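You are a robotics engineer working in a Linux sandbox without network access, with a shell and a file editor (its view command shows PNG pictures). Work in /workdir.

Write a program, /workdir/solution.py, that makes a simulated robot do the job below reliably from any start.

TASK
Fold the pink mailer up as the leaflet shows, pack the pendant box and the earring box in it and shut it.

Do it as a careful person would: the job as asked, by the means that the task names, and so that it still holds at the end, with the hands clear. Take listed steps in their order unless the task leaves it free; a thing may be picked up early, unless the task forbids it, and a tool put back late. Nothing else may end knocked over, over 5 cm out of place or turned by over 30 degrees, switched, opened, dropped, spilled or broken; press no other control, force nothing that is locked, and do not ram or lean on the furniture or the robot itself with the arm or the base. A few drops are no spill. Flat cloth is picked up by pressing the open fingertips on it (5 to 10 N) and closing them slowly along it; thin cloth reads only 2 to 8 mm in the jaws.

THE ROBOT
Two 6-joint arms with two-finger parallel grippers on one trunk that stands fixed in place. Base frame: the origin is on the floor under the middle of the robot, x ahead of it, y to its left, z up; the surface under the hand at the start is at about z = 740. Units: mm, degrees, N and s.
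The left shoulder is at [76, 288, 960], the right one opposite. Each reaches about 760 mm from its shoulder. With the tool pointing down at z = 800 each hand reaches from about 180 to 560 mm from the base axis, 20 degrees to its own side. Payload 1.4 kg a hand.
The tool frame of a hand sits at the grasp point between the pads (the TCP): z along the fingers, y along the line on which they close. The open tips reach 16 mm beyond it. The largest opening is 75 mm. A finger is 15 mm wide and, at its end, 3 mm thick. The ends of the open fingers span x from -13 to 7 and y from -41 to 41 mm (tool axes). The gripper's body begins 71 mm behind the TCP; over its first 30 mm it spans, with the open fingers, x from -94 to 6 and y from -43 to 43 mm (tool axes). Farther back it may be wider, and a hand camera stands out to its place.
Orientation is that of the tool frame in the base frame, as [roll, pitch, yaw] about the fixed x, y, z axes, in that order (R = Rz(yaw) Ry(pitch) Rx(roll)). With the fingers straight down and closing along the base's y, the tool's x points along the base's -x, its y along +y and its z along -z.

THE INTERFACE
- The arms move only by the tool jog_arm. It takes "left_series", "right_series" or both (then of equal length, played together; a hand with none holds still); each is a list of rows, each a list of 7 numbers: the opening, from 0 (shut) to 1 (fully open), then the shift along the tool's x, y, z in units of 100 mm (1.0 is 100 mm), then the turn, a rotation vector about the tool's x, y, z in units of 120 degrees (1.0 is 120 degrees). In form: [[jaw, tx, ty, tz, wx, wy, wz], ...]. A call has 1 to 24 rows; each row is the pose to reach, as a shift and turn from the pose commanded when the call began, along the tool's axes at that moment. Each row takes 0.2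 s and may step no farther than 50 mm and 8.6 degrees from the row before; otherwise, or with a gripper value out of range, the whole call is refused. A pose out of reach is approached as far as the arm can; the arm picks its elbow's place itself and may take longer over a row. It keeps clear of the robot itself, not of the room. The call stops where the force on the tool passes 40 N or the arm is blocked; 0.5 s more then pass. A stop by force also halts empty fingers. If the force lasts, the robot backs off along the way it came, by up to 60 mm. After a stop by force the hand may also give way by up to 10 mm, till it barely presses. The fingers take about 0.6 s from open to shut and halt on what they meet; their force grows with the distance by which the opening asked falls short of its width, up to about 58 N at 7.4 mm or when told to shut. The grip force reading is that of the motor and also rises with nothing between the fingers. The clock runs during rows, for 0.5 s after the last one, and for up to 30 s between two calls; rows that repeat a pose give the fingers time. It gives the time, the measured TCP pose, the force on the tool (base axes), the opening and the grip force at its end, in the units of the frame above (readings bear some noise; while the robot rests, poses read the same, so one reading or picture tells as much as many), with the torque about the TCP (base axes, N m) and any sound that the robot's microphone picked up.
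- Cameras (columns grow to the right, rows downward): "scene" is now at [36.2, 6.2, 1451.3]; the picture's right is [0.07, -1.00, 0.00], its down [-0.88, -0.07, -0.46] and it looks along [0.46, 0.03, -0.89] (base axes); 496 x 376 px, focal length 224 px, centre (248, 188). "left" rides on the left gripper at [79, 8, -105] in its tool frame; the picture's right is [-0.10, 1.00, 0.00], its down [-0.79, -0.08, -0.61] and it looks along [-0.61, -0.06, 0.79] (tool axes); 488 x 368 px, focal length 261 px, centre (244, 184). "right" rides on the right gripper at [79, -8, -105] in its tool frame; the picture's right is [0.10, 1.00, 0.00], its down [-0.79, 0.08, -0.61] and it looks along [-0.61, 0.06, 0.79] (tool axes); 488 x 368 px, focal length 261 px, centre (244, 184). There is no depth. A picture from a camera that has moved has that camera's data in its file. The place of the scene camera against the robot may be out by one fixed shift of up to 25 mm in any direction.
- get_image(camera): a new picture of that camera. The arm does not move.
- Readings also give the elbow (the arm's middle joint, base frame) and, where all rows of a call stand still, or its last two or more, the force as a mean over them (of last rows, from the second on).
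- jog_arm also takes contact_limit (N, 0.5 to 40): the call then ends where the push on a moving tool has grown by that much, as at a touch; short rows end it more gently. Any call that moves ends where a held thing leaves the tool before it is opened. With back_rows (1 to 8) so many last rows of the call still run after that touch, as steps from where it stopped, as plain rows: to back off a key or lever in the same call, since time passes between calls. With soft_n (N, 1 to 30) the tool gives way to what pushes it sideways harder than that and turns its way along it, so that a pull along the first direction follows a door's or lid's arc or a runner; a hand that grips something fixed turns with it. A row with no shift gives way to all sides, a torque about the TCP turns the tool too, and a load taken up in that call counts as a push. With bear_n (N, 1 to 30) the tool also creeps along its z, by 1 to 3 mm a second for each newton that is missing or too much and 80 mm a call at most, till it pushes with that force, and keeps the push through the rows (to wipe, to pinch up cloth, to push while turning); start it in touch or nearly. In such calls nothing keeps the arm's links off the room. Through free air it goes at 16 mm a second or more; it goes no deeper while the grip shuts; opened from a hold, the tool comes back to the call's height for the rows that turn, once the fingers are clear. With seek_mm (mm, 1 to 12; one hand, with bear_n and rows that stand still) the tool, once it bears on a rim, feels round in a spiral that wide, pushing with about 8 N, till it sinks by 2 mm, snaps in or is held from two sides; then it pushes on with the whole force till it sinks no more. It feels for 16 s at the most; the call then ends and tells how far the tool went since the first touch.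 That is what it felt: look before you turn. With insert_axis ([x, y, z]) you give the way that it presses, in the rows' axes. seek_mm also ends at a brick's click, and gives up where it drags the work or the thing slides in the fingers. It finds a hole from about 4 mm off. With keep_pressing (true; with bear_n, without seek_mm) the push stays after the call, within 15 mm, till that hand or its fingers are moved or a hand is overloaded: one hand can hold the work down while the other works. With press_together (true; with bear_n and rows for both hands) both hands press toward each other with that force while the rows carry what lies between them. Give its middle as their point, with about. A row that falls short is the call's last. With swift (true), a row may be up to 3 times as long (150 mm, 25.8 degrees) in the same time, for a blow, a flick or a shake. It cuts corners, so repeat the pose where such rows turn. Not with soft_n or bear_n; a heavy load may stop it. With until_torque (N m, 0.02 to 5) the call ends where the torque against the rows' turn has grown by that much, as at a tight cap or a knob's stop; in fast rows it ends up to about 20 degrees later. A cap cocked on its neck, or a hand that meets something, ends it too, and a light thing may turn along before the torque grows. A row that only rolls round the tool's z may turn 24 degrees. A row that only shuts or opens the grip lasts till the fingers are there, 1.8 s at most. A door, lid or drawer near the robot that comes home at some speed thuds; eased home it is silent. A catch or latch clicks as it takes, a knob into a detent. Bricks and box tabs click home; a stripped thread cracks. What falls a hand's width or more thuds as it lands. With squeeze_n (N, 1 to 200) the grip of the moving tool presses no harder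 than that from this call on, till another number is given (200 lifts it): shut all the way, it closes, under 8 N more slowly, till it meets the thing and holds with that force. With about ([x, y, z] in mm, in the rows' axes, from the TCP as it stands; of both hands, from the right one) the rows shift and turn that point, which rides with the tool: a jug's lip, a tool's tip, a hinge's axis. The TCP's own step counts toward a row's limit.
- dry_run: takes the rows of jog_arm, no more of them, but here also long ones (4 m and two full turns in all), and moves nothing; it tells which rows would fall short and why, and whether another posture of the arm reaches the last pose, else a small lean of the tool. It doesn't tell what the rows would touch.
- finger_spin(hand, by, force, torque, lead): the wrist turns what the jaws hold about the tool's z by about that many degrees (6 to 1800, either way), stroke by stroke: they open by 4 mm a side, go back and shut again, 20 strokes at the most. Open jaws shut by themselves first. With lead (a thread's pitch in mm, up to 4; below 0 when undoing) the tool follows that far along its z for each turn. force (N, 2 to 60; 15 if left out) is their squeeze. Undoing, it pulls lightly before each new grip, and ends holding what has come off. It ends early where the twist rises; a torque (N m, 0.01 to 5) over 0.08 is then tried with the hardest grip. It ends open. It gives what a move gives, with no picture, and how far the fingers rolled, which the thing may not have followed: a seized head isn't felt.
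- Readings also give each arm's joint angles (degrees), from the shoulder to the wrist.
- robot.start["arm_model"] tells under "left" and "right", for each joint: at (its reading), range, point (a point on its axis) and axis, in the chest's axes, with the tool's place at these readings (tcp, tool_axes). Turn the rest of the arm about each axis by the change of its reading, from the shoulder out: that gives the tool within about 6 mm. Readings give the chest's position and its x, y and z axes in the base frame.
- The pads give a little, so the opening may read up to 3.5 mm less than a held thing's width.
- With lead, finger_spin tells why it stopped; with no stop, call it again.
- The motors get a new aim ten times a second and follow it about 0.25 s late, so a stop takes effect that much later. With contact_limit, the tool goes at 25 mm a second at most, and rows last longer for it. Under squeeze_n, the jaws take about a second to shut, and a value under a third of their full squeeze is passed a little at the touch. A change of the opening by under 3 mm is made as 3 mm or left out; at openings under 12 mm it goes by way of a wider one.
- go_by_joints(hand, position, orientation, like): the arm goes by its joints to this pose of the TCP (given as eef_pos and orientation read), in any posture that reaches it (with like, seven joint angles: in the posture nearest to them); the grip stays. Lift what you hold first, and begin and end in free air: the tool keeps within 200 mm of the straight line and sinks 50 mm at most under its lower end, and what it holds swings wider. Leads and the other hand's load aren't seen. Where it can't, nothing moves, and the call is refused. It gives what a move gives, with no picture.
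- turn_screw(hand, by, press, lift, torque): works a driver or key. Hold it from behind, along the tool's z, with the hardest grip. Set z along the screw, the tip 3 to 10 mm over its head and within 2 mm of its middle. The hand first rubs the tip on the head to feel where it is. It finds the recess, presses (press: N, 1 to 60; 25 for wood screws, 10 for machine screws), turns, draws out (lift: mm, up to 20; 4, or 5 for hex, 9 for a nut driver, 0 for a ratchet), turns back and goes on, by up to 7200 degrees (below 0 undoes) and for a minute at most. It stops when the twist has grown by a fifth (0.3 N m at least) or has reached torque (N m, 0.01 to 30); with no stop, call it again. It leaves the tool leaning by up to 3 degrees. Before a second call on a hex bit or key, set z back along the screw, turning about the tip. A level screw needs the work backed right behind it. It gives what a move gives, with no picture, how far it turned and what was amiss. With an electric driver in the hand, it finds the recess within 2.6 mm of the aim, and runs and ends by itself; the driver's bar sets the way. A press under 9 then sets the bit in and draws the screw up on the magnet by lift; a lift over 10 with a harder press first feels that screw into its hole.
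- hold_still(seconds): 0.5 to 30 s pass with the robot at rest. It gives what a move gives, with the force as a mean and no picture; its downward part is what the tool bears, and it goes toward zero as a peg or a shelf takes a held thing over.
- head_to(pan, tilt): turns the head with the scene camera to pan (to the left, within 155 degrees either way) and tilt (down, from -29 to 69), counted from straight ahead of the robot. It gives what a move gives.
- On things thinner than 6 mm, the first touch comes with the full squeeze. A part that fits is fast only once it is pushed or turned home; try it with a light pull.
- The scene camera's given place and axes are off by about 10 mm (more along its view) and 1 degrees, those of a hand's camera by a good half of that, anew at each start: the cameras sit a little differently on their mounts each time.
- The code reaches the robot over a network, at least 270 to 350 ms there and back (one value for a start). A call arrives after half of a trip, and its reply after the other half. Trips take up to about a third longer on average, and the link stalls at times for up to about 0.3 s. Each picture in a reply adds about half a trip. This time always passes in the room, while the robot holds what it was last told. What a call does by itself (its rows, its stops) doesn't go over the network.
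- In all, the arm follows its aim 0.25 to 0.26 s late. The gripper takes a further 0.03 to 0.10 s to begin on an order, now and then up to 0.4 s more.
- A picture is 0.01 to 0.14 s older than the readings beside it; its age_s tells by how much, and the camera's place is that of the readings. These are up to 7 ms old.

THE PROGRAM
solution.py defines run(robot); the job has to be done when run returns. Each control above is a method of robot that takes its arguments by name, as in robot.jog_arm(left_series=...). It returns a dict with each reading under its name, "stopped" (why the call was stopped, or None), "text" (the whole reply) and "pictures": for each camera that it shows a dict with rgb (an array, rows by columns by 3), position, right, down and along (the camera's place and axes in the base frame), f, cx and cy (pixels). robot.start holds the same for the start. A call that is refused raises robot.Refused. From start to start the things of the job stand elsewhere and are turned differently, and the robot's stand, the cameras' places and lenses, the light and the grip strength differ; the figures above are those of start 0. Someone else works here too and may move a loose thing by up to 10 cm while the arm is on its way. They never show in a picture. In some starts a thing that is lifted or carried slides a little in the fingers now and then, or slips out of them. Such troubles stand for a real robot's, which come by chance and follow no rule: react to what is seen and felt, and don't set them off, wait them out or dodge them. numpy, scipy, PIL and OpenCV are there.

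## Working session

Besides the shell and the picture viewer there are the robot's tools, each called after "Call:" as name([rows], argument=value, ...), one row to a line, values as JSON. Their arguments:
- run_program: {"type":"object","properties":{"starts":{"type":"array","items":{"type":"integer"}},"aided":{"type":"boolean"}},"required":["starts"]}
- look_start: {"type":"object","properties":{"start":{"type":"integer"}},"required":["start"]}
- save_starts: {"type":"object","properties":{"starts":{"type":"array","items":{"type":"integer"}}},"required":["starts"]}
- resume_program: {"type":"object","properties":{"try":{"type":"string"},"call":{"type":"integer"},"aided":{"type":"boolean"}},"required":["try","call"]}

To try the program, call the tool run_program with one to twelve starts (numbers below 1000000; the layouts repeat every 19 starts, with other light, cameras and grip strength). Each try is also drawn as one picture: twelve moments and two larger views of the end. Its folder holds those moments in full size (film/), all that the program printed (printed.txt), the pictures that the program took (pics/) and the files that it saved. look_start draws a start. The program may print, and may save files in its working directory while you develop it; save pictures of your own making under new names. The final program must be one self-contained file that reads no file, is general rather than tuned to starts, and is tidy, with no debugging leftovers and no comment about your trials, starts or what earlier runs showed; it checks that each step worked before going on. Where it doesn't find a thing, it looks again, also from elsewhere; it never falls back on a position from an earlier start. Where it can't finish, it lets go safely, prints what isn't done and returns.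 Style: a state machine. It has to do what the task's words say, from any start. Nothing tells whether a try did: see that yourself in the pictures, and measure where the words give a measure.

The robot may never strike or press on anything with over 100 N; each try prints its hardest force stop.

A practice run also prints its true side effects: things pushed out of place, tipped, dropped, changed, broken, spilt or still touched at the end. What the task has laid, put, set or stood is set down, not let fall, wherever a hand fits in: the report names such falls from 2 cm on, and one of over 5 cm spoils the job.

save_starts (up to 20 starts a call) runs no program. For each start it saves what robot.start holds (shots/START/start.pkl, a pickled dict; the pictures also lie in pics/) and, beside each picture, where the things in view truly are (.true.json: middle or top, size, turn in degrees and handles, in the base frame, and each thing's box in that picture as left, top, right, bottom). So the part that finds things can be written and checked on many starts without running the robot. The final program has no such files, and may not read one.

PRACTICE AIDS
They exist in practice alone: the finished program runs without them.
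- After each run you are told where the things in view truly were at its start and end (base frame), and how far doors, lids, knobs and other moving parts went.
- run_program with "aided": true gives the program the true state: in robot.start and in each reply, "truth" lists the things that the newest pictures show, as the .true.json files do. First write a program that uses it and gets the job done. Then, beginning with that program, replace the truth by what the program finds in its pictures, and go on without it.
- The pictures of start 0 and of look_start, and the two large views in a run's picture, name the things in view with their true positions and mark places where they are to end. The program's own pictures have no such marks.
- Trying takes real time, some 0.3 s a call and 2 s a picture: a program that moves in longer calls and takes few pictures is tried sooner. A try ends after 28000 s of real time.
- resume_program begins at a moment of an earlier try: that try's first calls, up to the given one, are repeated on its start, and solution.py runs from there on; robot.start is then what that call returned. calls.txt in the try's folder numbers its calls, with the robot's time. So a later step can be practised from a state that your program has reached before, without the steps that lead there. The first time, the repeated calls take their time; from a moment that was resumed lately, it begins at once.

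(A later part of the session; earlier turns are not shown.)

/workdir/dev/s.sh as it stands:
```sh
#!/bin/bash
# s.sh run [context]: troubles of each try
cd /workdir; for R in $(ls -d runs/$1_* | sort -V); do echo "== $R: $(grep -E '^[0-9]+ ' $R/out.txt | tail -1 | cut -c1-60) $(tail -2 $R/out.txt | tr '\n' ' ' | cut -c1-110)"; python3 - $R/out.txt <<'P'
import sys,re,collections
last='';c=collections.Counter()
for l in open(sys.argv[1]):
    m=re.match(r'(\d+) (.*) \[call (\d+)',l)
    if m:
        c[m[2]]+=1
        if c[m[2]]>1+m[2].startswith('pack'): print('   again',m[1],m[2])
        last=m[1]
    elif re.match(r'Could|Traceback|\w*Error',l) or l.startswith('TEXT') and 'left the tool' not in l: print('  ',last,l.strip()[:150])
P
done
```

Call:
run_program(starts=[4,7,8,10,12,13,15,17,18], aided=true)

```text
start 4: the program ran to its end; ended at 1568 s after 632 calls; force stops 0; side effects: mailer right roll is still touched; picture: runs/110_start4/film.png
truly, at the start (base frame, mm): pink mailer middle [424.0, -25.0, 741.0], turned -105.0 degrees; pendant box middle [517.0, -282.0, 757.0], turned -56.0 degrees; pink mailer inside top [428.0, -26.0, 743.0], turned -105.0 degrees; earring box middle [430.0, -341.0, 757.0], turned -56.0 degrees; pink mailer left inner wall middle [472.0, 158.0, 741.0], turned to 0.0 degrees (shut 90.0, open 0.0); pink mailer left front ear middle [370.0, 101.0, 741.0], turned to -0.0 degrees (shut 90.0, open 0.0); pink mailer left wall top middle [463.0, 125.0, 741.0], turned to 0.0 degrees (shut 90.0, open 0.0); pink mailer left outer wall middle [454.0, 91.0, 741.0], turned to -0.0 degrees (shut 90.0, open 0.0); order board middle [476.0, -310.0, 744.0], turned -56.0 degrees; pink mailer right inner wall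 middle [376.0, -208.0, 741.0], turned to 0.0 degrees (shut 90.0, open 0.0); pink mailer right wall top middle [384.0, -175.0, 741.0], turned to 0.0 degrees (shut 90.0, open 0.0); pink mailer front wall middle [341.0, -3.0, 741.0], turned to 0.0 degrees (shut 90.0, open 0.0)
truly, at the end (base frame, mm): pink mailer middle [436.0, 116.0, 741.0], turned -94.0 degrees; pendant box middle [446.0, 143.0, 752.0], turned -93.0 degrees; earring box middle [438.0, 82.0, 752.0], turned -3.0 degrees; pink mailer right wall top middle [431.0, 32.0, 805.0], turned to 83.8 degrees (shut 90.0, open 0.0); pink mailer right lid wing middle [429.0, 42.0, 817.0], turned to 94.6 degrees (shut 90.0, open 0.0); pink mailer right outer wall middle [430.0, 29.0, 773.0], turned to 90.4 degrees (shut 90.0, open 0.0); pink mailer lid middle [448.0, 116.0, 836.0], turned to 53.3 degrees (shut 90.0, open 0.0); pink mailer front wall middle [383.0, 120.0, 773.0], turned to 90.8 degrees (shut 90.0, open 0.0); pink mailer tuck flap middle [381.0, 120.0, 854.0], turned to 64.9 degrees (shut 90.0, open 0.0); pink mailer back wall middle [490.0, 113.0, 773.0], turned to 90.1 degrees (shut 90.0, open 0.0); pink mailer left lid wing middle [439.0, 191.0, 817.0], turned to 96.5 degrees (shut 90.0, open 0.0); pink mailer left wall top middle [442.0, 201.0, 805.0], turned to 83.3 degrees (shut 90.0, open 0.0); pink mailer left inner wall middle [441.0, 198.0, 774.0], turned to 96.0 degrees (shut 90.0, open 0.0); pink mailer left outer wall middle [442.0, 205.0, 773.0], turned to 89.6 degrees (shut 90.0, open 0.0); order board middle [476.0, -310.0, 744.0], turned -56.0 degrees; mailer leaflet middle [831.0, -17.0, 873.0], turned -105.0 degrees
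truly, parts that move: pink mailer left inner wall turns from 90 (shut) to 0 (open) degrees: 0 at the start, 0 to 106.8 on the way, 96 at the end; pink mailer left front ear turns from 90 (shut) to 0 (open) degrees: -0 at the start, -0 to 167.4 on the way, 89.5 at the end; pink mailer left wall top turns from 90 (shut) to 0 (open) degrees: 0 at the start, -0.1 to 99.3 on the way, 83.3 at the end; pink mailer left outer wall turns from 90 (shut) to 0 (open) degrees: -0 at the start, -0 to 90.4 on the way, 89.6 at the end; pink mailer right inner wall turns from 90 (shut) to 0 (open) degrees: 0 at the start, 0 to 109.1 on the way, 95.5 at the end; pink mailer right wall top turns from 90 (shut) to 0 (open) degrees: 0 at the start, -0.6 to 91.9 on the way, 83.8 at the end; pink mailer front wall turns from 90 (shut) to 0 (open) degrees: 0 at the start, 0 to 91.2 on the way, 90.8 at the end; pink mailer right outer wall turns from 90 (shut) to 0 (open) degrees: -0 at the start, -0.7 to 90.4 on the way, 90.4 at the end

start 7: the program ran to its end; ended at 1115 s after 426 calls; force stops 0; side effects: mailer is still touched; mailer front is still touched; picture: runs/110_start7/film.png
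truly, at the start (base frame, mm): pink mailer middle [290.0, 56.0, 741.0], turned -68.0 degrees; pendant box middle [389.0, -315.0, 757.0], turned -173.0 degrees; pink mailer inside top [293.0, 57.0, 743.0], turned -68.0 degrees; earring box middle [376.0, -210.0, 757.0], turned -173.0 degrees; order board middle [383.0, -265.0, 744.0], turned -173.0 degrees; pink mailer front wall middle [211.0, 24.0, 741.0], turned to 0.0 degrees (shut 90.0, open 0.0); pink mailer back wall middle [369.0, 88.0, 741.0], turned to -0.0 degrees (shut 90.0, open 0.0); pink mailer right outer wall middle [335.0, -55.0, 741.0], turned to -0.0 degrees (shut 90.0, open 0.0); pink mailer left outer wall middle [245.0, 167.0, 741.0], turned to -0.0 degrees (shut 90.0, open 0.0); pink mailer right inner wall middle [360.0, -120.0, 741.0], turned to 0.0 degrees (shut 90.0, open 0.0); pink mailer right front ear middle [252.0, -76.0, 741.0], turned to -0.0 degrees (shut 90.0, open 0.0); pink mailer left front ear middle [171.0, 125.0, 741.0], turned to -0.0 degrees (shut 90.0, open 0.0); pink mailer right back ear middle [408.0, -14.0, 741.0], turned to 0.0 degrees (shut 90.0, open 0.0); pink mailer left back ear middle [327.0, 188.0, 741.0], turned to 0.0 degrees (shut 90.0, open 0.0); pink mailer right wall top middle [348.0, -88.0, 741.0], turned to 0.0 degrees (shut 90.0, open 0.0); pink mailer left wall top middle [232.0, 199.0, 741.0], turned to 0.0 degrees (shut 90.0, open 0.0)
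truly, at the end (base frame, mm): pink mailer middle [394.0, 185.0, 741.0], turned -90.0 degrees; pendant box middle [389.0, -315.0, 757.0], turned -173.0 degrees; pink mailer inside top [398.0, 185.0, 743.0], turned -90.0 degrees; earring box middle [376.0, -210.0, 757.0], turned -173.0 degrees; pink mailer front wall middle [338.0, 185.0, 773.0], turned to 87.1 degrees (shut 90.0, open 0.0); pink mailer left front ear middle [338.0, 294.0, 772.0], turned to -0.7 degrees (shut 90.0, open 0.0); pink mailer left outer wall middle [394.0, 305.0, 742.0], turned to 0.1 degrees (shut 90.0, open 0.0); pink mailer left wall top middle [394.0, 340.0, 742.0], turned to -0.0 degrees (shut 90.0, open 0.0); pink mailer back wall middle [453.0, 186.0, 773.0], turned to 81.0 degrees (shut 90.0, open 0.0); pink mailer left back ear middle [457.0, 294.0, 771.0], turned to -10.4 degrees (shut 90.0, open 0.0); pink mailer right front ear middle [362.0, 98.0, 773.0], turned to 84.5 degrees (shut 90.0, open 0.0); pink mailer left inner wall middle [393.0, 375.0, 742.0], turned to -0.0 degrees (shut 90.0, open 0.0); pink mailer left lid wing middle [460.0, 285.0, 857.0], turned to 16.7 degrees (shut 90.0, open 0.0); pink mailer right lid wing middle [466.0, 85.0, 856.0], turned to 1.3 degrees (shut 90.0, open 0.0); pink mailer right back ear middle [429.0, 98.0, 775.0], turned to 84.1 degrees (shut 90.0, open 0.0); pink mailer lid middle [466.0, 186.0, 856.0], turned to -0.5 degrees (shut 90.0, open 0.0)
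truly, parts that move: pink mailer front wall turns from 90 (shut) to 0 (open) degrees: 0 at the start, 0 to 89.7 on the way, 87.1 at the end; pink mailer back wall turns from 90 (shut) to 0 (open) degrees: -0 at the start, -0.1 to 148.6 on the way, 81 at the end; pink mailer right outer wall turns from 90 (shut) to 0 (open) degrees: -0 at the start, -0.9 to 90.4 on the way, 14.1 at the end; pink mailer left outer wall turns from 90 (shut) to 0 (open) degrees: -0 at the start, -0 to 1.9 on the way, 0.1 at the end; pink mailer right inner wall turns from 90 (shut) to 0 (open) degrees: 0 at the start, -0.1 to 115.4 on the way, 56.9 at the end; pink mailer right front ear turns from 90 (shut) to 0 (open) degrees: -0 at the start, -0 to 164.1 on the way, 84.5 at the end; pink mailer left front ear turns from 90 (shut) to 0 (open) degrees: -0 at the start, -1.2 to 0.2 on the way, -0.7 at the end; pink mailer right back ear turns from 90 (shut) to 0 (open) degrees: 0 at the start, -25.7 to 162.6 on the way, 84.1 at the end

start 8: the program ran to its end; ended at 1456 s after 585 calls; force stops 0; side effects: none; picture: runs/110_start8/film.png
truly, at the start (base frame, mm): pink mailer middle [382.0, 155.0, 741.0], turned -53.0 degrees; pendant box middle [494.0, -193.0, 757.0], turned -119.0 degrees; pink mailer inside top [385.0, 158.0, 743.0], turned -53.0 degrees; earring box middle [403.0, -142.0, 757.0], turned -119.0 degrees; pink mailer front wall middle [314.0, 104.0, 741.0], turned to 0.0 degrees (shut 90.0, open 0.0); pink mailer left front ear middle [249.0, 192.0, 741.0], turned to -0.0 degrees (shut 90.0, open 0.0); pink mailer left outer wall middle [310.0, 251.0, 741.0], turned to -0.0 degrees (shut 90.0, open 0.0); pink mailer right front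 ear middle [380.0, 18.0, 741.0], turned to -0.0 degrees (shut 90.0, open 0.0); pink mailer left wall top middle [289.0, 279.0, 741.0], turned to 0.0 degrees (shut 90.0, open 0.0); pink mailer back wall middle [450.0, 207.0, 741.0], turned to -0.0 degrees (shut 90.0, open 0.0); pink mailer right outer wall middle [454.0, 59.0, 741.0], turned to -0.0 degrees (shut 90.0, open 0.0); pink mailer left inner wall middle [268.0, 306.0, 741.0], turned to 0.0 degrees (shut 90.0, open 0.0); pink mailer left back ear middle [384.0, 293.0, 741.0], turned to 0.0 degrees (shut 90.0, open 0.0); pink mailer right wall top middle [475.0, 31.0, 741.0], turned to 0.0 degrees (shut 90.0, open 0.0); pink mailer right back ear middle [514.0, 119.0, 741.0], turned to 0.0 degrees (shut 90.0, open 0.0); pink mailer right inner wall middle [495.0, 4.0, 741.0], turned to 0.0 degrees (shut 90.0, open 0.0)
truly, at the end (base frame, mm): pink mailer middle [427.0, 115.0, 741.0], turned -89.0 degrees; pink mailer left wall top middle [426.0, 200.0, 805.0], turned to 88.0 degrees (shut 90.0, open 0.0); pink mailer left front ear middle [395.0, 199.0, 772.0], turned to 89.5 degrees (shut 90.0, open 0.0); pink mailer left outer wall middle [426.0, 203.0, 773.0], turned to 89.6 degrees (shut 90.0, open 0.0); pink mailer left lid wing middle [427.0, 189.0, 779.0], turned to 95.9 degrees (shut 90.0, open 0.0); order board middle [450.0, -169.0, 744.0], turned -119.0 degrees; pink mailer lid middle [428.0, 115.0, 802.0], turned to 91.3 degrees (shut 90.0, open 0.0); pink mailer front wall middle [373.0, 114.0, 773.0], turned to 89.4 degrees (shut 90.0, open 0.0); pink mailer tuck flap middle [376.0, 114.0, 772.0], turned to 88.2 degrees (shut 90.0, open 0.0); pink mailer back wall middle [481.0, 116.0,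 773.0], turned to 91.0 degrees (shut 90.0, open 0.0); pink mailer right wall top middle [429.0, 30.0, 805.0], turned to 83.5 degrees (shut 90.0, open 0.0); pink mailer right inner wall middle [429.0, 33.0, 774.0], turned to 95.8 degrees (shut 90.0, open 0.0); pink mailer right outer wall middle [429.0, 26.0, 773.0], turned to 89.6 degrees (shut 90.0, open 0.0)
truly, parts that move: pink mailer front wall turns from 90 (shut) to 0 (open) degrees: 0 at the start, 0 to 89.8 on the way, 89.4 at the end; pink mailer left front ear turns from 90 (shut) to 0 (open) degrees: -0 at the start, -0 to 166.3 on the way, 89.5 at the end; pink mailer left outer wall turns from 90 (shut) to 0 (open) degrees: -0 at the start, -0 to 90.4 on the way, 89.6 at the end; pink mailer right front ear turns from 90 (shut) to 0 (open) degrees: -0 at the start, -0 to 164.8 on the way, 90 at the end; pink mailer left wall top turns from 90 (shut) to 0 (open) degrees: 0 at the start, 0 to 99.1 on the way, 88 at the end; pink mailer back wall turns from 90 (shut) to 0 (open) degrees: -0 at the start, -0.1 to 151.5 on the way, 91 at the end; pink mailer right outer wall turns from 90 (shut) to 0 (open) degrees: -0 at the start, -0.7 to 90.4 on the way, 89.6 at the end; pink mailer left inner wall turns from 90 (shut) to 0 (open) degrees: 0 at the start, 0 to 107.1 on the way, 91.3 at the end

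start 10: the program ran to its end; ended at 382 s after 149 calls; force stops 0; side effects: none; picture: runs/110_start10/film.png
truly, at the start (base frame, mm): pink mailer middle [434.0, 232.0, 741.0], turned -92.0 degrees; pendant box middle [509.0, -93.0, 757.0], turned -23.0 degrees; pink mailer inside top [438.0, 232.0, 743.0], turned -92.0 degrees; earring box middle [468.0, -189.0, 757.0], turned -23.0 degrees; pink mailer right front ear middle [347.0, 126.0, 741.0], turned to -0.0 degrees (shut 90.0, open 0.0); pink mailer front wall middle [349.0, 234.0, 741.0], turned to 0.0 degrees (shut 90.0, open 0.0); pink mailer right outer wall middle [430.0, 112.0, 741.0], turned to -0.0 degrees (shut 90.0, open 0.0); pink mailer right wall top middle [429.0, 77.0, 741.0], turned to 0.0 degrees (shut 90.0, open 0.0); pink mailer left front ear middle [354.0, 343.0, 741.0], turned to -0.0 degrees (shut 90.0, open 0.0); pink mailer right inner wall middle [428.0, 43.0, 741.0], turned to 0.0 degrees (shut 90.0, open 0.0); pink mailer right back ear middle [515.0, 120.0, 741.0], turned to 0.0 degrees (shut 90.0, open 0.0); pink mailer left outer wall middle [438.0, 352.0, 741.0], turned to -0.0 degrees (shut 90.0, open 0.0); pink mailer back wall middle [520.0, 229.0, 741.0], turned to -0.0 degrees (shut 90.0, open 0.0); pink mailer left wall top middle [439.0, 386.0, 741.0], turned to 0.0 degrees (shut 90.0, open 0.0); pink mailer left back ear middle [522.0, 338.0, 741.0], turned to 0.0 degrees (shut 90.0, open 0.0); pink mailer left inner wall middle [440.0, 421.0, 741.0], turned to 0.0 degrees (shut 90.0, open 0.0)
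truly, at the end (base frame, mm): pink mailer middle [335.0, 203.0, 742.0], turned -89.0 degrees; pendant box middle [509.0, -93.0, 757.0], turned -23.0 degrees; pink mailer inside top [339.0, 204.0, 743.0], turned -89.0 degrees; earring box middle [468.0, -189.0, 757.0], turned -23.0 degrees; pink mailer left lid wing middle [502.0, 308.0, 742.0], turned to 0.7 degrees (shut 90.0, open 0.0); pink mailer left back ear middle [416.0, 314.0, 742.0], turned to 0.3 degrees (shut 90.0, open 0.0); pink mailer lid middle [504.0, 208.0, 741.0], turned to 0.0 degrees (shut 90.0, open 0.0); pink mailer left wall top middle [331.0, 358.0, 742.0], turned to 0.0 degrees (shut 90.0, open 0.0); pink mailer left outer wall middle [332.0, 323.0, 742.0], turned to 0.0 degrees (shut 90.0, open 0.0); pink mailer back wall middle [420.0, 206.0, 742.0], turned to -0.1 degrees (shut 90.0, open 0.0); pink mailer left inner wall middle [330.0, 393.0, 742.0], turned to 0.0 degrees (shut 90.0, open 0.0); pink mailer tuck flap middle [584.0, 210.0, 742.0], turned to 0.3 degrees (shut 90.0, open 0.0); pink mailer left front ear middle [248.0, 310.0, 742.0], turned to 0.0 degrees (shut 90.0, open 0.0); pink mailer right lid wing middle [507.0, 108.0, 742.0], turned to 0.1 degrees (shut 90.0, open 0.0); pink mailer right back ear middle [422.0, 97.0, 742.0], turned to 0.4 degrees (shut 90.0, open 0.0); pink mailer front wall middle [250.0, 201.0, 741.0], turned to 0.0 degrees (shut 90.0, open 0.0)
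truly, parts that move: pink mailer right front ear turns from 90 (shut) to 0 (open) degrees: -0 at the start, -0 to 0.1 on the way, 0.1 at the end; pink mailer front wall turns from 90 (shut) to 0 (open) degrees: 0 at the start, 0 to 0 on the way, 0 at the end; pink mailer right outer wall turns from 90 (shut) to 0 (open) degrees: -0 at the start, -0 to 0.1 on the way, 0.1 at the end; pink mailer right wall top turns from 90 (shut) to 0 (open) degrees: 0 at the start, -0.2 to 0 on the way, -0.1 at the end; pink mailer left front ear turns from 90 (shut) to 0 (open) degrees: -0 at the start, -0 to -0 on the way, 0 at the end; pink mailer right inner wall turns from 90 (shut) to 0 (open) degrees: 0 at the start, 0 to 0.3 on the way, 0 at the end; pink mailer right back ear turns from 90 (shut) to 0 (open) degrees: 0 at the start, 0 to 0.4 on the way, 0.4 at the end; pink mailer left outer wall turns from 90 (shut) to 0 (open) degrees: -0 at the start, -0 to 0.1 on the way, 0 at the end

start 12: the program ran to its end; ended at 1061 s after 422 calls; force stops 0; side effects: mailer is still touched; mailer front is still touched; picture: runs/110_start12/film.png
truly, at the start (base frame, mm): pink mailer middle [290.0, 248.0, 741.0], turned -66.0 degrees; pendant box middle [371.0, -163.0, 757.0], turned -172.0 degrees; pink mailer inside top [293.0, 249.0, 743.0], turned -66.0 degrees; earring box middle [357.0, -59.0, 757.0], turned -172.0 degrees; pink mailer back wall middle [368.0, 282.0, 741.0], turned to -0.0 degrees (shut 90.0, open 0.0); pink mailer front wall middle [212.0, 213.0, 741.0], turned to 0.0 degrees (shut 90.0, open 0.0); order board middle [364.0, -114.0, 744.0], turned -172.0 degrees; pink mailer left outer wall middle [242.0, 358.0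, 741.0], turned to -0.0 degrees (shut 90.0, open 0.0); pink mailer right outer wall middle [338.0, 138.0, 741.0], turned to -0.0 degrees (shut 90.0, open 0.0); pink mailer left back ear middle [323.0, 381.0, 741.0], turned to 0.0 degrees (shut 90.0, open 0.0); pink mailer right back ear middle [410.0, 182.0, 741.0], turned to 0.0 degrees (shut 90.0, open 0.0); pink mailer right inner wall middle [365.0, 74.0, 741.0], turned to 0.0 degrees (shut 90.0, open 0.0); pink mailer left front ear middle [169.0, 314.0, 741.0], turned to -0.0 degrees (shut 90.0, open 0.0); pink mailer right front ear middle [256.0, 114.0, 741.0], turned to -0.0 degrees (shut 90.0, open 0.0); pink mailer left wall top middle [228.0, 390.0, 741.0], turned to 0.0 degrees (shut 90.0, open 0.0); pink mailer lid middle [445.0, 315.0, 741.0], turned to -0.0 degrees (shut 90.0, open 0.0)
truly, at the end (base frame, mm): pink mailer middle [398.0, 253.0, 741.0], turned -89.0 degrees; pendant box middle [371.0, -163.0, 757.0], turned -172.0 degrees; pink mailer inside top [402.0, 253.0, 743.0], turned -89.0 degrees; earring box middle [357.0, -59.0, 757.0], turned -172.0 degrees; pink mailer front wall middle [343.0, 251.0, 773.0], turned to 87.8 degrees (shut 90.0, open 0.0); pink mailer left front ear middle [340.0, 360.0, 772.0], turned to -0.8 degrees (shut 90.0, open 0.0); pink mailer left outer wall middle [395.0, 373.0, 742.0], turned to 0.5 degrees (shut 90.0, open 0.0); pink mailer left wall top middle [395.0, 407.0, 742.0], turned to 0.0 degrees (shut 90.0, open 0.0); pink mailer back wall middle [457.0, 254.0, 773.0], turned to 81.4 degrees (shut 90.0, open 0.0); pink mailer right inner wall middle [401.0, 104.0, 794.0], turned to 51.0 degrees (shut 90.0, open 0.0); pink mailer left back ear middle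 [458.0, 362.0, 771.0], turned to -10.4 degrees (shut 90.0, open 0.0); pink mailer right front ear middle [368.0, 164.0, 772.0], turned to 82.0 degrees (shut 90.0, open 0.0); pink mailer left inner wall middle [394.0, 442.0, 742.0], turned to -0.0 degrees (shut 90.0, open 0.0); pink mailer right wall top middle [401.0, 101.0, 761.0], turned to 32.5 degrees (shut 90.0, open 0.0); pink mailer left lid wing middle [460.0, 353.0, 857.0], turned to 16.8 degrees (shut 90.0, open 0.0); pink mailer right back ear middle [435.0, 166.0, 775.0], turned to 83.2 degrees (shut 90.0, open 0.0)
truly, parts that move: pink mailer back wall turns from 90 (shut) to 0 (open) degrees: -0 at the start, -0.1 to 148.2 on the way, 81.4 at the end; pink mailer front wall turns from 90 (shut) to 0 (open) degrees: 0 at the start, 0 to 90 on the way, 87.8 at the end; pink mailer left outer wall turns from 90 (shut) to 0 (open) degrees: -0 at the start, -0 to 2.4 on the way, 0.5 at the end; pink mailer right outer wall turns from 90 (shut) to 0 (open) degrees: -0 at the start, -0.8 to 90.4 on the way, 15.2 at the end; pink mailer left back ear turns from 90 (shut) to 0 (open) degrees: 0 at the start, -24.3 to 0.2 on the way, -10.4 at the end; pink mailer right back ear turns from 90 (shut) to 0 (open) degrees: 0 at the start, -24.3 to 162.3 on the way, 83.2 at the end; pink mailer right inner wall turns from 90 (shut) to 0 (open) degrees: 0 at the start, -0.1 to 111.4 on the way, 51 at the end; pink mailer left front ear turns from 90 (shut) to 0 (open) degrees: -0 at the start, -1.2 to 0.2 on the way, -0.8 at the end

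start 13: the program ran to its end; ended at 1521 s after 615 calls; force stops 0; side effects: mailer right roll is still touched; picture: runs/110_start13/film.png
truly, at the start (base frame, mm): pink mailer middle [338.0, 166.0, 741.0], turned -113.0 degrees; pendant box middle [403.0, -161.0, 757.0], turned 126.0 degrees; pink mailer inside top [342.0, 164.0, 743.0], turned -113.0 degrees; earring box middle [487.0, -99.0, 757.0], turned 126.0 degrees; pink mailer front wall middle [260.0, 200.0, 741.0], turned to 0.0 degrees (shut 90.0, open 0.0); pink mailer left outer wall middle [386.0, 276.0, 741.0], turned to -0.0 degrees (shut 90.0, open 0.0); pink mailer left front ear middle [304.0, 299.0, 741.0], turned to -0.0 degrees (shut 90.0, open 0.0); pink mailer back wall middle [417.0, 132.0, 741.0], turned to -0.0 degrees (shut 90.0, open 0.0); pink mailer left wall top middle [400.0, 308.0, 741.0], turned to 0.0 degrees (shut 90.0, open 0.0); pink mailer left back ear middle [459.0, 232.0, 741.0], turned to 0.0 degrees (shut 90.0, open 0.0); pink mailer right front ear middle [218.0, 100.0, 741.0], turned to -0.0 degrees (shut 90.0, open 0.0); pink mailer right outer wall middle [291.0, 56.0, 741.0], turned to -0.0 degrees (shut 90.0, open 0.0); pink mailer left inner wall middle [414.0, 339.0, 741.0], turned to 0.0 degrees (shut 90.0, open 0.0); pink mailer right back ear middle [372.0, 33.0, 741.0], turned to 0.0 degrees (shut 90.0, open 0.0); pink mailer right wall top middle [277.0, 24.0, 741.0], turned to 0.0 degrees (shut 90.0, open 0.0); pink mailer lid middle [494.0, 98.0, 741.0], turned to -0.0 degrees (shut 90.0, open 0.0)
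truly, at the end (base frame, mm): pink mailer middle [424.0, 122.0, 741.0], turned -92.0 degrees; pendant box middle [432.0, 152.0, 752.0], turned 89.0 degrees; pink mailer inside top [428.0, 121.0, 743.0], turned -92.0 degrees; earring box middle [433.0, 89.0, 752.0], turned 87.0 degrees; pink mailer right wall top middle [421.0, 37.0, 805.0], turned to 80.9 degrees (shut 90.0, open 0.0); pink mailer right lid wing middle [420.0, 47.0, 821.0], turned to 96.3 degrees (shut 90.0, open 0.0); pink mailer right outer wall middle [421.0, 34.0, 773.0], turned to 90.4 degrees (shut 90.0, open 0.0); pink mailer right inner wall middle [421.0, 41.0, 775.0], turned to 98.4 degrees (shut 90.0, open 0.0); pink mailer lid middle [438.0, 121.0, 838.0], turned to 49.4 degrees (shut 90.0, open 0.0); pink mailer front wall middle [371.0, 124.0, 773.0], turned to 90.8 degrees (shut 90.0, open 0.0); pink mailer tuck flap middle [373.0, 124.0, 860.0], turned to 65.3 degrees (shut 90.0, open 0.0); pink mailer back wall middle [478.0, 119.0, 773.0], turned to 90.2 degrees (shut 90.0, open 0.0); pink mailer left lid wing middle [426.0, 196.0, 821.0], turned to 95.9 degrees (shut 90.0, open 0.0); order board middle [443.0, -131.0, 744.0], turned 126.0 degrees; pink mailer left wall top middle [428.0, 207.0, 805.0], turned to 83.2 degrees (shut 90.0, open 0.0); pink mailer left inner wall middle [428.0, 203.0, 774.0], turned to 96.1 degrees (shut 90.0, open 0.0)
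truly, parts that move: pink mailer front wall turns from 90 (shut) to 0 (open) degrees: 0 at the start, 0 to 91.2 on the way, 90.8 at the end; pink mailer left outer wall turns from 90 (shut) to 0 (open) degrees: -0 at the start, -0 to 90.4 on the way, 89.6 at the end; pink mailer left front ear turns from 90 (shut) to 0 (open) degrees: -0 at the start, -0 to 167.7 on the way, 89.5 at the end; pink mailer back wall turns from 90 (shut) to 0 (open) degrees: -0 at the start, -0.1 to 150.5 on the way, 90.2 at the end; pink mailer left wall top turns from 90 (shut) to 0 (open) degrees: 0 at the start, -0.1 to 98.9 on the way, 83.2 at the end; pink mailer left back ear turns from 90 (shut) to 0 (open) degrees: 0 at the start, -31.3 to 165 on the way, 89.5 at the end; pink mailer right front ear turns from 90 (shut) to 0 (open) degrees: -0 at the start, -0 to 162.9 on the way, 90 at the end; pink mailer right outer wall turns from 90 (shut) to 0 (open) degrees: -0 at the start, -0.7 to 90.4 on the way, 90.4 at the end

start 15: the program ran to its end; ended at 1520 s after 625 calls; force stops 0; side effects: none; picture: runs/110_start15/film.png
truly, at the start (base frame, mm): pink mailer middle [313.0, 165.0, 741.0], turned -103.0 degrees; pendant box middle [444.0, -218.0, 757.0], turned -135.0 degrees; pink mailer inside top [316.0, 164.0, 743.0], turned -103.0 degrees; earring box middle [369.0, -144.0, 757.0], turned -135.0 degrees; pink mailer back wall middle [396.0, 145.0, 741.0], turned to -0.0 degrees (shut 90.0, open 0.0); pink mailer left back ear middle [420.0, 251.0, 741.0], turned to 0.0 degrees (shut 90.0, open 0.0); pink mailer left outer wall middle [341.0, 281.0, 741.0], turned to -0.0 degrees (shut 90.0, open 0.0); pink mailer lid middle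 [477.0, 125.0, 741.0], turned to -0.0 degrees (shut 90.0, open 0.0); pink mailer left lid wing middle [501.0, 223.0, 741.0], turned to 0.0 degrees (shut 90.0, open 0.0); pink mailer left wall top middle [349.0, 315.0, 741.0], turned to 0.0 degrees (shut 90.0, open 0.0); pink mailer right back ear middle [369.0, 39.0, 741.0], turned to 0.0 degrees (shut 90.0, open 0.0); pink mailer front wall middle [230.0, 184.0, 741.0], turned to 0.0 degrees (shut 90.0, open 0.0); pink mailer left front ear middle [256.0, 290.0, 741.0], turned to -0.0 degrees (shut 90.0, open 0.0); pink mailer left inner wall middle [357.0, 349.0, 741.0], turned to 0.0 degrees (shut 90.0, open 0.0); pink mailer right outer wall middle [285.0, 48.0, 741.0], turned to -0.0 degrees (shut 90.0, open 0.0); pink mailer right lid wing middle [454.0, 28.0, 741.0], turned to 0.0 degrees (shut 90.0, open 0.0)
truly, at the end (base frame, mm): pink mailer left wall top middle [414.0, 199.0, 805.0], turned to 84.3 degrees (shut 90.0, open 0.0); pink mailer left outer wall middle [414.0, 202.0, 773.0], turned to 89.6 degrees (shut 90.0, open 0.0); order board middle [408.0, -183.0, 744.0], turned -135.0 degrees; pink mailer lid middle [418.0, 113.0, 802.0], turned to 91.2 degrees (shut 90.0, open 0.0); pink mailer front wall middle [363.0, 111.0, 773.0], turned to 89.3 degrees (shut 90.0, open 0.0); pink mailer right wall top middle [421.0, 28.0, 805.0], turned to 86.3 degrees (shut 90.0, open 0.0); pink mailer right inner wall middle [421.0, 32.0, 774.0], turned to 93.1 degrees (shut 90.0, open 0.0)
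truly, parts that move: pink mailer back wall turns from 90 (shut) to 0 (open) degrees: -0 at the start, -0.1 to 153.2 on the way, 91 at the end; pink mailer left back ear turns from 90 (shut) to 0 (open) degrees: 0 at the start, -41 to 169.3 on the way, 89.5 at the end; pink mailer left outer wall turns from 90 (shut) to 0 (open) degrees: -0 at the start, -0 to 90.4 on the way, 89.6 at the end; pink mailer lid turns from 90 (shut) to 0 (open) degrees: -0 at the start, -21.7 to 91.5 on the way, 91.2 at the end; pink mailer left lid wing turns from 90 (shut) to 0 (open) degrees: 0 at the start, -24.5 to 172 on the way, 96.3 at the end; pink mailer left wall top turns from 90 (shut) to 0 (open) degrees: 0 at the start, 0 to 99 on the way, 84.3 at the end; pink mailer right back ear turns from 90 (shut) to 0 (open) degrees: 0 at the start, -41 to 164.3 on the way, 89.5 at the end; pink mailer front wall turns from 90 (shut) to 0 (open) degrees: 0 at the start, 0 to 89.7 on the way, 89.3 at the end

start 17: the program ran to its end; ended at 1426 s after 570 calls; force stops 0; side effects: none; picture: runs/110_start17/film.png
truly, at the start (base frame, mm): pink mailer middle [356.0, 166.0, 741.0], turned -114.0 degrees; pendant box middle [406.0, -163.0, 757.0], turned -72.0 degrees; pink mailer inside top [360.0, 164.0, 743.0], turned -114.0 degrees; earring box middle [306.0, -195.0, 757.0], turned -72.0 degrees; pink mailer front wall middle [278.0, 201.0, 741.0], turned to 0.0 degrees (shut 90.0, open 0.0); pink mailer right front ear middle [234.0, 102.0, 741.0], turned to -0.0 degrees (shut 90.0, open 0.0); pink mailer right outer wall middle [306.0, 57.0, 741.0], turned to -0.0 degrees (shut 90.0, open 0.0); pink mailer right wall top middle [292.0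, 25.0, 741.0], turned to 0.0 degrees (shut 90.0, open 0.0); pink mailer back wall middle [434.0, 131.0, 741.0], turned to -0.0 degrees (shut 90.0, open 0.0); pink mailer left front ear middle [324.0, 300.0, 741.0], turned to -0.0 degrees (shut 90.0, open 0.0); pink mailer right back ear middle [388.0, 32.0, 741.0], turned to 0.0 degrees (shut 90.0, open 0.0); pink mailer right inner wall middle [278.0, -6.0, 741.0], turned to 0.0 degrees (shut 90.0, open 0.0); pink mailer left outer wall middle [406.0, 275.0, 741.0], turned to -0.0 degrees (shut 90.0, open 0.0); pink mailer left wall top middle [420.0, 307.0, 741.0], turned to 0.0 degrees (shut 90.0, open 0.0); pink mailer left back ear middle [477.0, 230.0, 741.0], turned to 0.0 degrees (shut 90.0, open 0.0); pink mailer lid middle [510.0, 96.0, 741.0], turned to -0.0 degrees (shut 90.0, open 0.0)
truly, at the end (base frame, mm): pink mailer left wall top middle [406.0, 217.0, 805.0], turned to 84.4 degrees (shut 90.0, open 0.0); pink mailer left outer wall middle [406.0, 220.0, 773.0], turned to 89.6 degrees (shut 90.0, open 0.0); pink mailer left inner wall middle [407.0, 213.0, 774.0], turned to 94.9 degrees (shut 90.0, open 0.0); pink mailer left lid wing middle [408.0, 207.0, 779.0], turned to 95.6 degrees (shut 90.0, open 0.0); order board middle [358.0, -178.0, 744.0], turned -72.0 degrees; pink mailer lid middle [413.0, 132.0, 802.0], turned to 91.3 degrees (shut 90.0, open 0.0); pink mailer front wall middle [358.0, 128.0, 773.0], turned to 89.3 degrees (shut 90.0, open 0.0); pink mailer tuck flap middle [361.0, 129.0, 772.0], turned to 88.3 degrees (shut 90.0, open 0.0); pink mailer back wall middle [466.0, 136.0, 773.0], turned to 91.0 degrees (shut 90.0, open 0.0); pink mailer right wall top middle [419.0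, 47.0, 805.0], turned to 86.1 degrees (shut 90.0, open 0.0); pink mailer right inner wall middle [418.0, 51.0, 774.0], turned to 93.3 degrees (shut 90.0, open 0.0); pink mailer right outer wall middle [419.0, 44.0, 773.0], turned to 89.6 degrees (shut 90.0, open 0.0)
truly, parts that move: pink mailer front wall turns from 90 (shut) to 0 (open) degrees: 0 at the start, 0 to 89.7 on the way, 89.3 at the end; pink mailer right front ear turns from 90 (shut) to 0 (open) degrees: -0 at the start, -0 to 161.3 on the way, 89.5 at the end; pink mailer right outer wall turns from 90 (shut) to 0 (open) degrees: -0 at the start, -0.5 to 90.4 on the way, 89.6 at the end; pink mailer right wall top turns from 90 (shut) to 0 (open) degrees: 0 at the start, -0.6 to 98.5 on the way, 86.1 at the end; pink mailer back wall turns from 90 (shut) to 0 (open) degrees: -0 at the start, -0.1 to 153.9 on the way, 91 at the end; pink mailer left front ear turns from 90 (shut) to 0 (open) degrees: -0 at the start, -0.2 to 167.3 on the way, 89.5 at the end; pink mailer right back ear turns from 90 (shut) to 0 (open) degrees: 0 at the start, -45.2 to 164 on the way, 89.5 at the end; pink mailer right inner wall turns from 90 (shut) to 0 (open) degrees: 0 at the start, 0 to 110.6 on the way, 93.3 at the end

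start 18: the program ran to its end; ended at 1552 s after 654 calls; force stops 0; side effects: none; picture: runs/110_start18/film.png
truly, at the start (base frame, mm): pink mailer middle [346.0, 238.0, 741.0], turned -70.0 degrees; pendant box middle [419.0, -123.0, 757.0], turned -19.0 degrees; pink mailer inside top [350.0, 239.0, 743.0], turned -70.0 degrees; earring box middle [385.0, -223.0, 757.0], turned -19.0 degrees; pink mailer front wall middle [266.0, 209.0, 741.0], turned to 0.0 degrees (shut 90.0, open 0.0); pink mailer right front ear middle [304.0, 107.0, 741.0], turned to -0.0 degrees (shut 90.0, open 0.0); pink mailer right outer wall middle [387.0, 125.0, 741.0], turned to -0.0 degrees (shut 90.0, open 0.0); pink mailer left front ear middle [230.0, 312.0, 741.0], turned to -0.0 degrees (shut 90.0, open 0.0); pink mailer right wall top middle [398.0, 92.0, 741.0], turned to 0.0 degrees (shut 90.0, open 0.0); pink mailer left outer wall middle [306.0, 351.0, 741.0], turned to -0.0 degrees (shut 90.0, open 0.0); pink mailer back wall middle [427.0, 267.0, 741.0], turned to -0.0 degrees (shut 90.0, open 0.0); pink mailer right back ear middle [462.0, 164.0, 741.0], turned to 0.0 degrees (shut 90.0, open 0.0); pink mailer right inner wall middle [410.0, 60.0, 741.0], turned to 0.0 degrees (shut 90.0, open 0.0); pink mailer left wall top middle [294.0, 384.0, 741.0], turned to 0.0 degrees (shut 90.0, open 0.0); pink mailer left back ear middle [389.0, 369.0, 741.0], turned to 0.0 degrees (shut 90.0, open 0.0); pink mailer left inner wall middle [282.0, 416.0, 741.0], turned to 0.0 degrees (shut 90.0, open 0.0)
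truly, at the end (base frame, mm): pink mailer left wall top middle [434.0, 194.0, 805.0], turned to 90.3 degrees (shut 90.0, open 0.0); pink mailer left outer wall middle [434.0, 197.0, 773.0], turned to 89.6 degrees (shut 90.0, open 0.0); pink mailer left lid wing middle [435.0, 184.0, 779.0], turned to 95.1 degrees (shut 90.0, open 0.0); order board middle [403.0, -171.0, 744.0], turned -19.0 degrees; pink mailer lid middle [433.0, 109.0, 802.0], turned to 91.2 degrees (shut 90.0, open 0.0); pink mailer front wall middle [378.0, 110.0, 773.0], turned to 89.3 degrees (shut 90.0, open 0.0); pink mailer back wall middle [486.0, 108.0, 773.0], turned to 91.0 degrees (shut 90.0, open 0.0); pink mailer right wall top middle [431.0, 24.0, 805.0], turned to 84.5 degrees (shut 90.0, open 0.0); pink mailer right inner wall middle [431.0, 27.0, 774.0], turned to 94.8 degrees (shut 90.0, open 0.0); pink mailer right outer wall middle [431.0, 20.0, 773.0], turned to 89.6 degrees (shut 90.0, open 0.0)
truly, parts that move: pink mailer front wall turns from 90 (shut) to 0 (open) degrees: 0 at the start, 0 to 90.7 on the way, 89.3 at the end; pink mailer right front ear turns from 90 (shut) to 0 (open) degrees: -0 at the start, -0 to 162.3 on the way, 89.5 at the end; pink mailer right outer wall turns from 90 (shut) to 0 (open) degrees: -0 at the start, -0.7 to 90.4 on the way, 89.6 at the end; pink mailer left front ear turns from 90 (shut) to 0 (open) degrees: -0 at the start, -0.9 to 167.1 on the way, 89.5 at the end; pink mailer right wall top turns from 90 (shut) to 0 (open) degrees: 0 at the start, -0.6 to 86.9 on the way, 84.5 at the end; pink mailer left outer wall turns from 90 (shut) to 0 (open) degrees: -0 at the start, -0 to 90.4 on the way, 89.6 at the end; pink mailer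 back wall turns from 90 (shut) to 0 (open) degrees: -0 at the start, -0.1 to 151.1 on the way, 91 at the end; pink mailer right back ear turns from 90 (shut) to 0 (open) degrees: 0 at the start, -33.9 to 162.7 on the way, 89.5 at the end
```

```bash
cd /workdir; dev/s.sh 110 | cut -c1-200; grep -h "hold off" runs/110_*/out.txt | sort | uniq | head -20
```

```text
== runs/110_start4: 40 tuck the flap in [call 632 t 1567 cpu 111] STOPPED END cpu 110 wall 989 calls 632 
   again 37 tuck the flap in
   again 38 tuck the flap in
   again 39 tuck the flap in
   again 40 tuck the flap in
== runs/110_start7: 24 set the back wall upright [call 426 t 1114 cpu 120] STOPPED END cpu 119 wall 730 calls 426 
   again 4 hook the left lid wing
   17 Could not roll the right wall: the tabs of the right wall have not clicked.
   again 18 roll the right wall
   18 Could not roll the right wall: the tabs of the right wall have not clicked.
   again 19 set the back wall upright
   19 Could not set the back wall upright: the right hand cannot reach its aim.
   again 20 raise the right wall
   again 21 set the back wall upright
   again 22 raise the right wall
   again 23 set the back wall upright
   23 Could not set the back wall upright: the right hand finds no free way.
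   again 24 set the back wall upright
== runs/110_start8: 39 stand clear [call 584 t 1450 cpu 115] The mailer is folded, packed and shut. END cpu 115 wall 937 calls 585 
   21 Could not see how the mailer stands: the mailer does not look as expected.
== runs/110_start10: 7 hook the left lid wing [call 149 t 381 cpu 37] STOPPED END cpu 36 wall 223 calls 149 
   again 4 hook the left lid wing
   again 5 hook the left lid wing
   again 6 hook the left lid wing
   again 7 hook the left lid wing
== runs/110_start12: 23 set the back wall upright [call 422 t 1060 cpu 95] STOPPED END cpu 94 wall 706 calls 422 
   again 15 set the back wall upright
   17 Could not roll the right wall: the tabs of the right wall have not clicked.
   again 18 roll the right wall
   18 Could not roll the right wall: the tabs of the right wall have not clicked.
   again 19 set the back wall upright
   again 20 raise the right wall
   again 21 set the back wall upright
   again 22 raise the right wall
   again 23 set the back wall upright
== runs/110_start13: 40 tuck the flap in [call 615 t 1520 cpu 113] STOPPED END cpu 113 wall 993 calls 615 
   again 37 tuck the flap in
   again 38 tuck the flap in
   again 39 tuck the flap in
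   again 40 tuck the flap in
== runs/110_start15: 41 stand clear [call 624 t 1515 cpu 112] The mailer is folded, packed and shut. END cpu 112 wall 967 calls 625 
   again 4 hook the left lid wing
== runs/110_start17: 39 stand clear [call 569 t 1421 cpu 112] The mailer is folded, packed and shut. END cpu 111 wall 933 calls 570 
== runs/110_start18: 41 stand clear [call 653 t 1547 cpu 118] The mailer is folded, packed and shut. END cpu 117 wall 990 calls 654 
   8 Could not lift the front wall: the mailer is not where it was.
   again 9 move the mailer to work on the front wall
   again 10 lift the front wall
hold off left clasp [10.2 1.7 -0.6]
hold off left clasp [10.7 0.3 -0.4]
hold off left clasp [12.7 -3.2 -0.5]
hold off left clasp [3.2 3.9 -0. ]
hold off left clasp [3.9 -4.1 -0.1]
hold off left clasp [4.1 -2.8 -0.8]
hold off left clasp [4.7 -3.4 0.1]
hold off left clasp [4.7 3.9 -0.9]
hold off left clasp [4.8 -1.7 -0.1]
hold off left clasp [4.8 -2.2 0.1]
hold off left clasp [4.9 -1.6 -0.7]
hold off left clasp [4.9 2.3 -0.2]
hold off left clasp [5. -3.8 -0.5]
hold off left clasp [5. 0.9 -0. ]
hold off left clasp [5.1 -0.5 0. ]
hold off left clasp [5.1 -1.3 -0.5]
hold off left clasp [5.1 0.5 -0.2]
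hold off left clasp [5.1 0.9 0.1]
hold off left clasp [5.2 -1.1 -0.6]
hold off left clasp [5.2 -1.2 -0.9]
```

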